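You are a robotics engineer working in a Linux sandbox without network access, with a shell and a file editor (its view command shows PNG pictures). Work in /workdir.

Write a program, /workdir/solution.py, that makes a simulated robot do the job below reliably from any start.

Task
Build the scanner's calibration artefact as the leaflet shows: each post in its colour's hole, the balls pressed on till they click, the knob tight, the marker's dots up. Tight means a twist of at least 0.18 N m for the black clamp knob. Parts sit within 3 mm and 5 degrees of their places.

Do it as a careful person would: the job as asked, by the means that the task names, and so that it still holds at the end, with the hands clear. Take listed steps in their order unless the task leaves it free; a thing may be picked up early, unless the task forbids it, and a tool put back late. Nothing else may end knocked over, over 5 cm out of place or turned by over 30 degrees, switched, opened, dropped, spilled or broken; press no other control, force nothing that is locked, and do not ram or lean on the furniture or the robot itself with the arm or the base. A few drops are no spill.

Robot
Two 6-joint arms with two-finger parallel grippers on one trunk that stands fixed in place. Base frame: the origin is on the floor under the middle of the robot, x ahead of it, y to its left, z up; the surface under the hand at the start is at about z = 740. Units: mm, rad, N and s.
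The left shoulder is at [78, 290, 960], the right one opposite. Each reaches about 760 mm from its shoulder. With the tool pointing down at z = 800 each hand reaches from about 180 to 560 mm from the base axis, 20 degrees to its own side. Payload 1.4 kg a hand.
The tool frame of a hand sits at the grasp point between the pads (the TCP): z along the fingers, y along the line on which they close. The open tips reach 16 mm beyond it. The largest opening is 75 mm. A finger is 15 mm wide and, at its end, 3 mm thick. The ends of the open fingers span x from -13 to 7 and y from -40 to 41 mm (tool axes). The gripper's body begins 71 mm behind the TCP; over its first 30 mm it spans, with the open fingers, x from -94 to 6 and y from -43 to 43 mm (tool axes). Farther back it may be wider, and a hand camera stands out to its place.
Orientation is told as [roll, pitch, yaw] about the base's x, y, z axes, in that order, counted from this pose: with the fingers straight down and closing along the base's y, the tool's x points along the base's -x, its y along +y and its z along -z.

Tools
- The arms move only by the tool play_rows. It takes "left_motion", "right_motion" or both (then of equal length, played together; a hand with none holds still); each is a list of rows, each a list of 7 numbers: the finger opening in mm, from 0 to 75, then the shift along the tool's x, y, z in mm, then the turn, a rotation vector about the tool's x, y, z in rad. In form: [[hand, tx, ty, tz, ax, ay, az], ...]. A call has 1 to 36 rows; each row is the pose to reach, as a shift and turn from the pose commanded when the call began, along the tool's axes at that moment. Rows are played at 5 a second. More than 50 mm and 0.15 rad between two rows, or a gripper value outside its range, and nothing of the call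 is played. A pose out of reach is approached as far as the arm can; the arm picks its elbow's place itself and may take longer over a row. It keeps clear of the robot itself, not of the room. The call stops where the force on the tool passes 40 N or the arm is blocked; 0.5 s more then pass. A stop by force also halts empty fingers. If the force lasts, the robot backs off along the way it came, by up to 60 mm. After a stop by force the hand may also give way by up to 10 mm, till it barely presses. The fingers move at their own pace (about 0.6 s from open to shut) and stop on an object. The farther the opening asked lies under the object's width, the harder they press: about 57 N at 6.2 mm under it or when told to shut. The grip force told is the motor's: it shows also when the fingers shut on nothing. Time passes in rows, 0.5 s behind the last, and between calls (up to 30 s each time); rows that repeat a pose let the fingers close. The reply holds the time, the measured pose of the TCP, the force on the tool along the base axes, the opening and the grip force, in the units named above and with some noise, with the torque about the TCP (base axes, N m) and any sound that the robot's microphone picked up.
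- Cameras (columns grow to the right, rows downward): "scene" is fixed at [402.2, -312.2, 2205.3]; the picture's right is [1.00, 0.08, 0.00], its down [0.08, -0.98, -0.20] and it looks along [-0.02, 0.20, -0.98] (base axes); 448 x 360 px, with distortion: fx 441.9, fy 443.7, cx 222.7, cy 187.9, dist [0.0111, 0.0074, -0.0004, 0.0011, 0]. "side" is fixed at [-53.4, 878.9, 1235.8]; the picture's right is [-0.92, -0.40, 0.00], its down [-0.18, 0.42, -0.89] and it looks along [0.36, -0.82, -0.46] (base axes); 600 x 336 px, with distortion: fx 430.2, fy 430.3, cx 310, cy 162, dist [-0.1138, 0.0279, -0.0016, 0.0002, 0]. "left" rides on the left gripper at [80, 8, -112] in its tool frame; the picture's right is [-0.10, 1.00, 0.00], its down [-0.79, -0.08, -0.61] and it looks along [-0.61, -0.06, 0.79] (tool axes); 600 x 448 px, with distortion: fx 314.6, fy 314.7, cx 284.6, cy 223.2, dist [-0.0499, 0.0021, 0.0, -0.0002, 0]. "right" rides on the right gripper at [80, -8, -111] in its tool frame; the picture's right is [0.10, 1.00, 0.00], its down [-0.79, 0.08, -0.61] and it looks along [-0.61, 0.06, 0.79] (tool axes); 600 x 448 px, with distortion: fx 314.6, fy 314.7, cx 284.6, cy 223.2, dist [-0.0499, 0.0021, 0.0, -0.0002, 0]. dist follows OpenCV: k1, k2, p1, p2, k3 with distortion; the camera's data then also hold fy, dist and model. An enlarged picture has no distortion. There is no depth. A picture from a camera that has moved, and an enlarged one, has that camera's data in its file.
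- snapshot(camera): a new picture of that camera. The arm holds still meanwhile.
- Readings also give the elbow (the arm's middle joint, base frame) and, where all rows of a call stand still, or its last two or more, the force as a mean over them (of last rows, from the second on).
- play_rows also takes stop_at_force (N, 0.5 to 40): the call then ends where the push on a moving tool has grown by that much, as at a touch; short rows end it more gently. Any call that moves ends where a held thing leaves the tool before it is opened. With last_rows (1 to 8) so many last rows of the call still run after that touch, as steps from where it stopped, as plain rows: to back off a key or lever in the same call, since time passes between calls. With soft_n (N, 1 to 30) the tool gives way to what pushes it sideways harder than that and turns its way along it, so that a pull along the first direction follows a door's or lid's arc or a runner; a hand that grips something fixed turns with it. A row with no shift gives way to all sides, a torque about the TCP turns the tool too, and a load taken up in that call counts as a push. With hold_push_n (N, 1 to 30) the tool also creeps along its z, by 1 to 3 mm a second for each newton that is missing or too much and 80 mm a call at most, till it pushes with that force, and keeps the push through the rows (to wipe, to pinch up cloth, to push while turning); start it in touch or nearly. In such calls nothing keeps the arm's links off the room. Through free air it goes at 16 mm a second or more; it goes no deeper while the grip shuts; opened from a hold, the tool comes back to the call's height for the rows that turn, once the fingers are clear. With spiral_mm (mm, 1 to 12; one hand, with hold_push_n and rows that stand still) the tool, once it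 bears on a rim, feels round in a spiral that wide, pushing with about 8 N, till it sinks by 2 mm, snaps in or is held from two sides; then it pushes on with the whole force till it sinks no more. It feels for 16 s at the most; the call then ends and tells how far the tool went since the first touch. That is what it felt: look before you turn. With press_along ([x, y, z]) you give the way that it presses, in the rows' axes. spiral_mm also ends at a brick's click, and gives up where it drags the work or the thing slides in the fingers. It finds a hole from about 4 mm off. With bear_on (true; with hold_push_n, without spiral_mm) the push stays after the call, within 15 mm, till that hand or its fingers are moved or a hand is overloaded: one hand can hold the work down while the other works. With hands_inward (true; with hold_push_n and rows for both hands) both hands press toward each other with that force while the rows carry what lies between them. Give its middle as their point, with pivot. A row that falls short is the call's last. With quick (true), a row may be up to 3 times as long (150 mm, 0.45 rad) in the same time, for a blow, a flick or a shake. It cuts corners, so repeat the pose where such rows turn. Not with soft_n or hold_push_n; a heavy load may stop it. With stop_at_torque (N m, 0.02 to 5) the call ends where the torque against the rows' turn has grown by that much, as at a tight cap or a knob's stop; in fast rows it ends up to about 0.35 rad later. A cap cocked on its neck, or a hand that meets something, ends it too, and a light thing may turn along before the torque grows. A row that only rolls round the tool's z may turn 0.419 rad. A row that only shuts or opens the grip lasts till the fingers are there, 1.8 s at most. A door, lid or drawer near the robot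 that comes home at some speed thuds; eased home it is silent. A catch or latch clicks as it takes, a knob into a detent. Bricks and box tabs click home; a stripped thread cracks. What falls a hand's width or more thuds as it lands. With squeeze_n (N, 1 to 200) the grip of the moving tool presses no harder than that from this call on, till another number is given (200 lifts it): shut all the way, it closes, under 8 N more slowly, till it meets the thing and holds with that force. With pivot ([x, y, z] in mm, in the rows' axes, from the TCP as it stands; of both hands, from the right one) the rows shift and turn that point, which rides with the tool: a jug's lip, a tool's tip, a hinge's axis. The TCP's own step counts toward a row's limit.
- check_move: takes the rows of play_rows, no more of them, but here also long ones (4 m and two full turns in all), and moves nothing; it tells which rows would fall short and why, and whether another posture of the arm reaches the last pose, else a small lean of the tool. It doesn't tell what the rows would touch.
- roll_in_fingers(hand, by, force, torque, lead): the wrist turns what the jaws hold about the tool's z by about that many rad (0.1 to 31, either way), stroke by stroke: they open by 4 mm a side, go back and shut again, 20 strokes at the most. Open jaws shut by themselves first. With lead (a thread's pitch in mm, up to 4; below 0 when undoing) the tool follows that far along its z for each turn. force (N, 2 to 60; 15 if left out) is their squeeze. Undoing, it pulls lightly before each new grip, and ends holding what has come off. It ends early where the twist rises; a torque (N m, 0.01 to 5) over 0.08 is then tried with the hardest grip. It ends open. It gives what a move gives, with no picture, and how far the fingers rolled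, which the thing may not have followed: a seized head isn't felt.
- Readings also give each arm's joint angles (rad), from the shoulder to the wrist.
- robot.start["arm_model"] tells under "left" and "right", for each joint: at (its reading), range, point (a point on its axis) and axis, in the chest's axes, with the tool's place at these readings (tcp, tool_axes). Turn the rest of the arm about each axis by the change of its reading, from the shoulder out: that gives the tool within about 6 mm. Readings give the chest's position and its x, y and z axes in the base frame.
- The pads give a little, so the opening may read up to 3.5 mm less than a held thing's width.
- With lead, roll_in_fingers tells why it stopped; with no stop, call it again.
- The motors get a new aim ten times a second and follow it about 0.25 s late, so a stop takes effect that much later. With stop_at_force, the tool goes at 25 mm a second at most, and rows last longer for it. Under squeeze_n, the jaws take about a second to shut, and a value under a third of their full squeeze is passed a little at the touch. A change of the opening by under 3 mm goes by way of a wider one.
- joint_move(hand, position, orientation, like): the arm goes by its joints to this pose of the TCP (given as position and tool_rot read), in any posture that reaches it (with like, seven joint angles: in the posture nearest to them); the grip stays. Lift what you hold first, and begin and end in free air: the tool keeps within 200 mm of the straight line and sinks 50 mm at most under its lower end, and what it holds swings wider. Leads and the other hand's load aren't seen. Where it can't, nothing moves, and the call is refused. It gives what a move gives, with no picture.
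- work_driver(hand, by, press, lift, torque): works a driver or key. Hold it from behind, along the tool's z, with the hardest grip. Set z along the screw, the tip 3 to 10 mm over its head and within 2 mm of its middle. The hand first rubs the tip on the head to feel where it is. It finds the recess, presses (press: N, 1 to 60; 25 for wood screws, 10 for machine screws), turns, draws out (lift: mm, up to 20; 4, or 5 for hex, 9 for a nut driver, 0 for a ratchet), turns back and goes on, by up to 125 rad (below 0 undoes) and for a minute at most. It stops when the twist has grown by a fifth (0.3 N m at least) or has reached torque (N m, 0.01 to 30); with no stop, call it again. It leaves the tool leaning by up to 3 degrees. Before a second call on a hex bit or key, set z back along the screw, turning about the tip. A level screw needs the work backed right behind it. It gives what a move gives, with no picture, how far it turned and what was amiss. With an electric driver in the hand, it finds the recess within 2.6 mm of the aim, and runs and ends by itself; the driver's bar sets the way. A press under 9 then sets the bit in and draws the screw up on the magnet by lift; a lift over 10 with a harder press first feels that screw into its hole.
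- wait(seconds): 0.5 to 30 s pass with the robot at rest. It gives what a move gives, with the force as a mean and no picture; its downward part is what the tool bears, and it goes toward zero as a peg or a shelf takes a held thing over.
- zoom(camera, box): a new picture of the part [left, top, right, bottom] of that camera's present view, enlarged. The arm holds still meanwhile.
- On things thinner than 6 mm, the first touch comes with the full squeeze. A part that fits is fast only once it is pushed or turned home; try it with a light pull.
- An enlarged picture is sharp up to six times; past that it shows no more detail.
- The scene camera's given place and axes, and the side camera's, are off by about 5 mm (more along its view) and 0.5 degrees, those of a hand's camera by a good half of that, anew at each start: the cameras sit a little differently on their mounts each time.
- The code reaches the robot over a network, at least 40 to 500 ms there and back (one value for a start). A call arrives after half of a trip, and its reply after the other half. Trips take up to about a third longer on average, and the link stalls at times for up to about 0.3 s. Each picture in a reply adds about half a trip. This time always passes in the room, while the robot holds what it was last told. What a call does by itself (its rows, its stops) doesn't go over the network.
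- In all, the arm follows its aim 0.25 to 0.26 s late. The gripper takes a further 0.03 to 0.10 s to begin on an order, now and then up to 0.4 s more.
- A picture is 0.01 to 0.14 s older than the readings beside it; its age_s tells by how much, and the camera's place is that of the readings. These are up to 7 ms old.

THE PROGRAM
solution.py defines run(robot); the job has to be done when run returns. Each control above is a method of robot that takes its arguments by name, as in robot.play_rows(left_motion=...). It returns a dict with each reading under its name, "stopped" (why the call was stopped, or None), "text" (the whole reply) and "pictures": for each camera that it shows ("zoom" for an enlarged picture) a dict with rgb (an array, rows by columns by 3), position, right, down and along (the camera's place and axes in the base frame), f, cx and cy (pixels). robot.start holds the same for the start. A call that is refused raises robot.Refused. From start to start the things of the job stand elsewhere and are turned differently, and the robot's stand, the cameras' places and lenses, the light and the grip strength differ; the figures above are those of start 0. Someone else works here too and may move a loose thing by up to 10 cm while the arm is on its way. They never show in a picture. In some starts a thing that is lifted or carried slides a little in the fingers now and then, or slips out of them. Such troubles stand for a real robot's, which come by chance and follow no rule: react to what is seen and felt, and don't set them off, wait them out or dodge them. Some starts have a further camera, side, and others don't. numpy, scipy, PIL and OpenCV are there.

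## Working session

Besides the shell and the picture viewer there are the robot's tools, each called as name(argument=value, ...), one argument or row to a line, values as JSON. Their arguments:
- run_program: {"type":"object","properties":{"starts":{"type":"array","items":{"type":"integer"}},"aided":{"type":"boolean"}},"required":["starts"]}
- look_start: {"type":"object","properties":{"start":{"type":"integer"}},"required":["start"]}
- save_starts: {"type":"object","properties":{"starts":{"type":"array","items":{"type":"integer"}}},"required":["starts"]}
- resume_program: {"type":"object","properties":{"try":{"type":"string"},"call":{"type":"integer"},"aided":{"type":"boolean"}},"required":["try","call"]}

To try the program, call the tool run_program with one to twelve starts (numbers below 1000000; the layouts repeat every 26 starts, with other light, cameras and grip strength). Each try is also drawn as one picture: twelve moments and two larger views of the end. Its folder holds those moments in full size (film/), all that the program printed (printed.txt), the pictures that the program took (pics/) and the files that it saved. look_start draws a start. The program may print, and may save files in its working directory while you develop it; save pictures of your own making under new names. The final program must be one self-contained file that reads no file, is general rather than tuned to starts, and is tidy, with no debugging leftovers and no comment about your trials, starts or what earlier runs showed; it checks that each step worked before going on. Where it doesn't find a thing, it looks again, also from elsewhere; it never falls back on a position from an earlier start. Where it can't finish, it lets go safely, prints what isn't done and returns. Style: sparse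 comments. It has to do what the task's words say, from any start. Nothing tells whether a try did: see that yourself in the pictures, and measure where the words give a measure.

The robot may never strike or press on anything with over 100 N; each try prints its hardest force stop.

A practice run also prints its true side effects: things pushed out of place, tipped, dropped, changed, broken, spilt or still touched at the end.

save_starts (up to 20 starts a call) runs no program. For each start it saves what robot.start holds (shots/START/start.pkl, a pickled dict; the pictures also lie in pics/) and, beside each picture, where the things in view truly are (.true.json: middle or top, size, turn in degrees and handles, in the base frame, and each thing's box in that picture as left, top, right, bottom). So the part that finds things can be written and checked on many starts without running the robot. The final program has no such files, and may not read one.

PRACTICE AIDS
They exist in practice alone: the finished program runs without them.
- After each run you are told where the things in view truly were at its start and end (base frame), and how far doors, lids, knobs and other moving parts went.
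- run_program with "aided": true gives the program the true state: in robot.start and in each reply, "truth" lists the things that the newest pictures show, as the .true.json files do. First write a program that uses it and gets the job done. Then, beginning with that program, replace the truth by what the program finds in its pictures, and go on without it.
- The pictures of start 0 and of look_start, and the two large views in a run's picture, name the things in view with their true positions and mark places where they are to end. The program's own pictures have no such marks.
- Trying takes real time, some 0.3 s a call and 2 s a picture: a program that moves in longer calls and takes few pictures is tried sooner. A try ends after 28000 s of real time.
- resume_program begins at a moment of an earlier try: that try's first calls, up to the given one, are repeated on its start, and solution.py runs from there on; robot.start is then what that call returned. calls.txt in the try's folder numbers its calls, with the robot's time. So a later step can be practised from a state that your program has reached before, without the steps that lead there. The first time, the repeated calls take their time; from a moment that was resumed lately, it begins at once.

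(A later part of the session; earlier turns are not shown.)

View /workdir/v/re038.png

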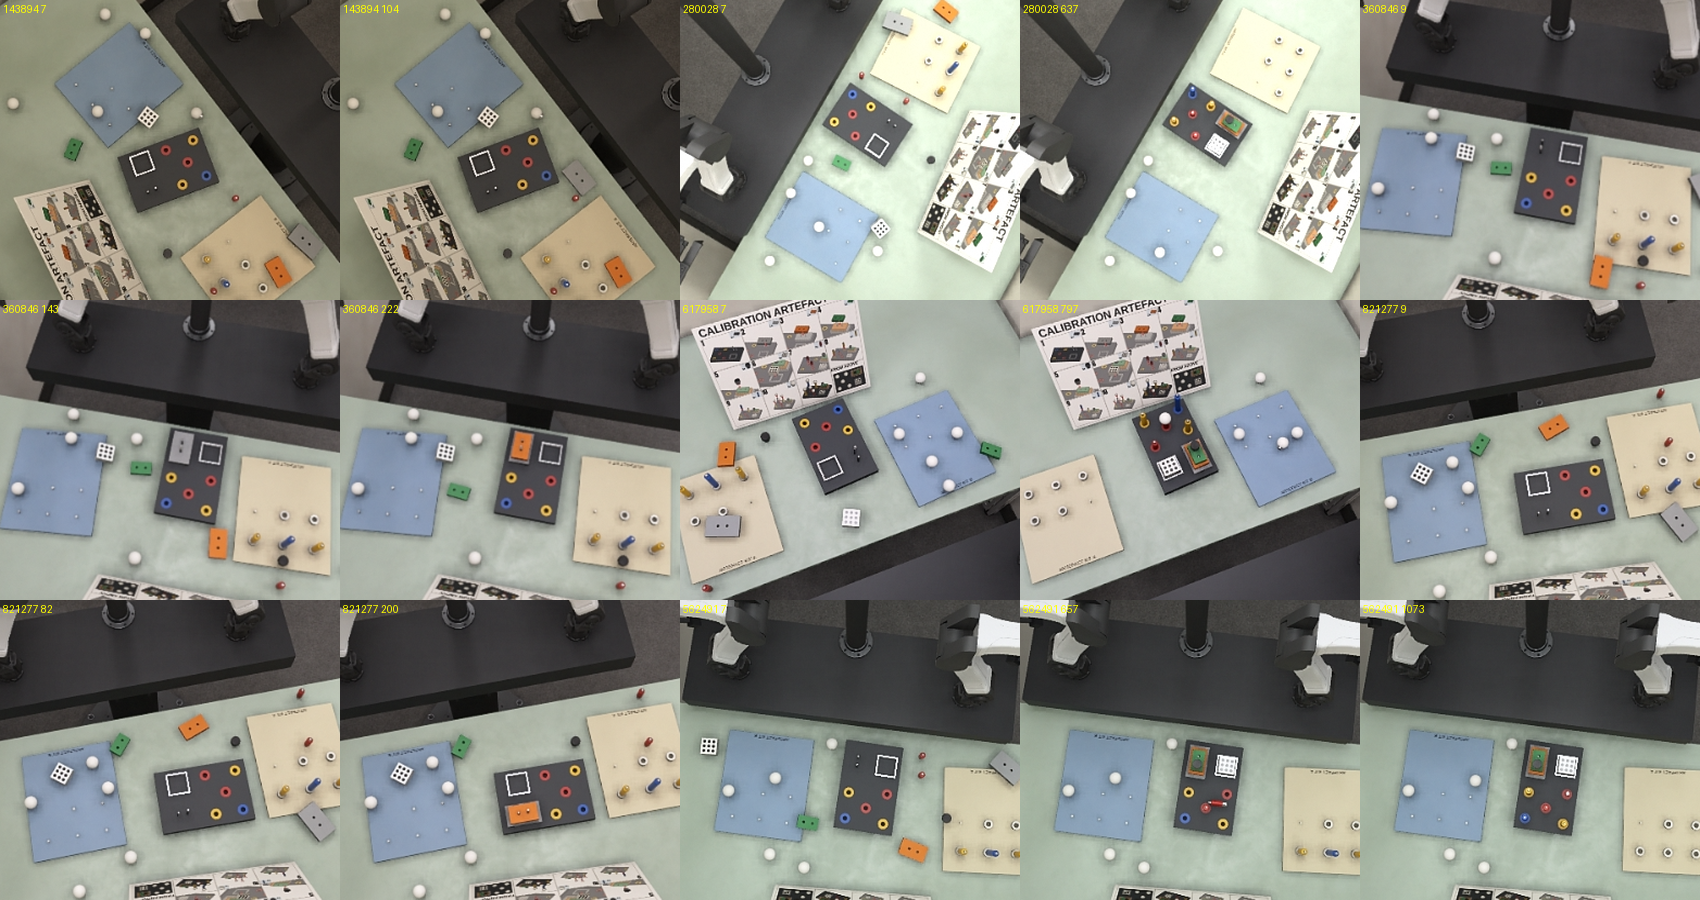

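View /workdir/v/post038.png

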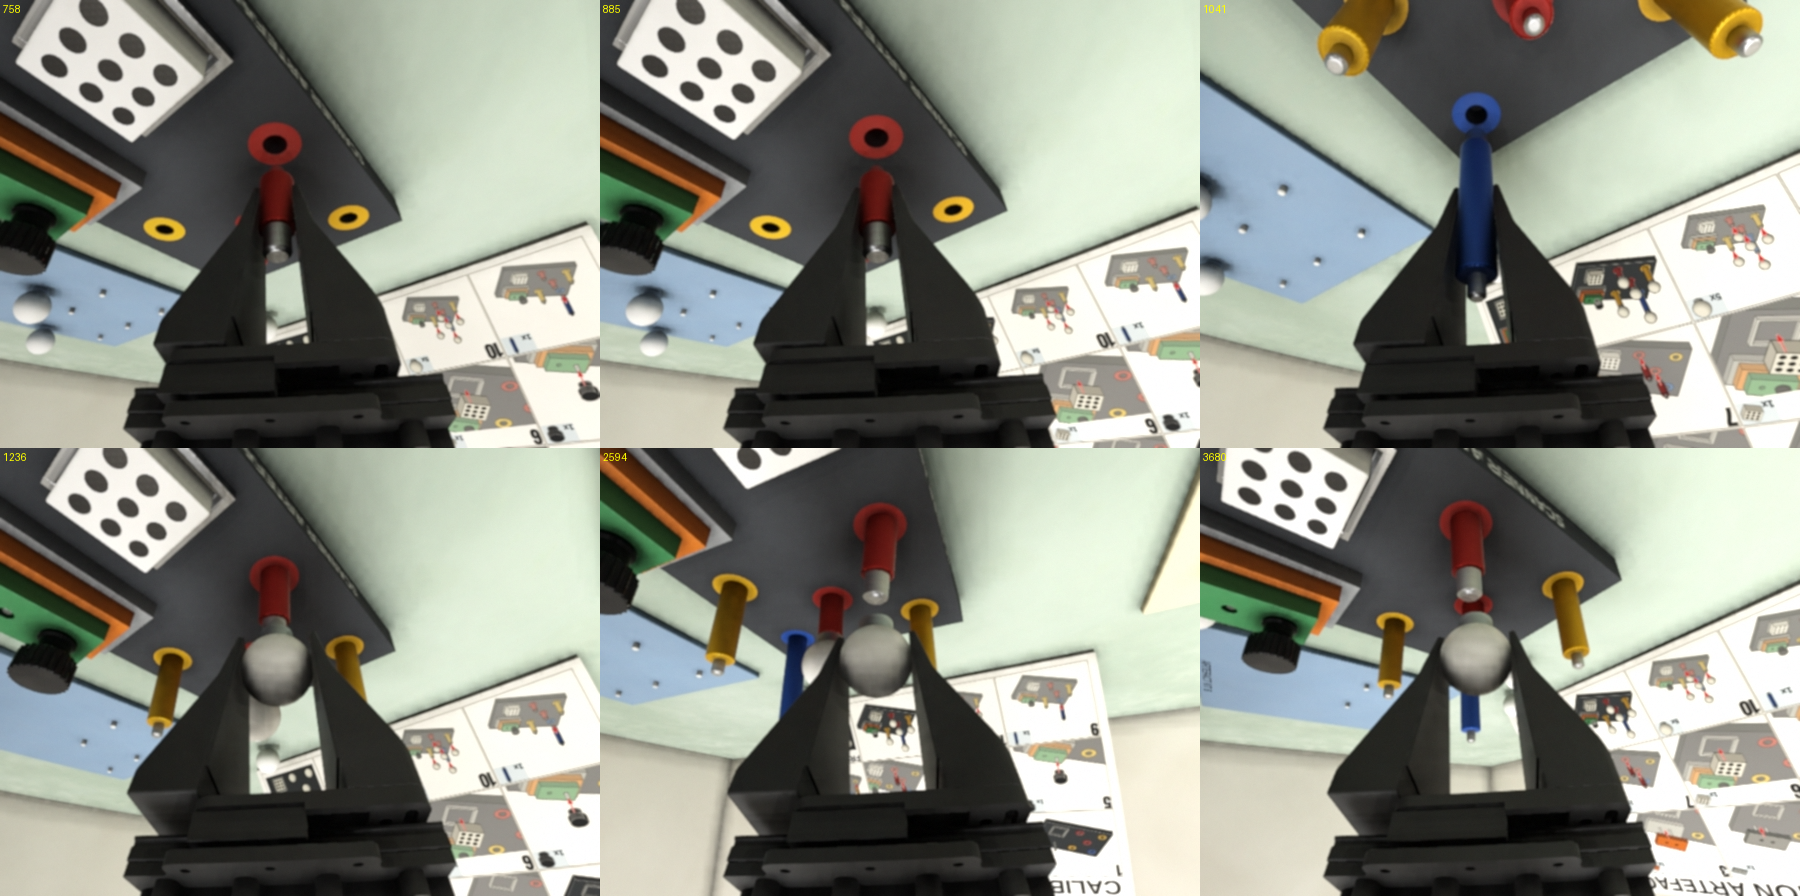

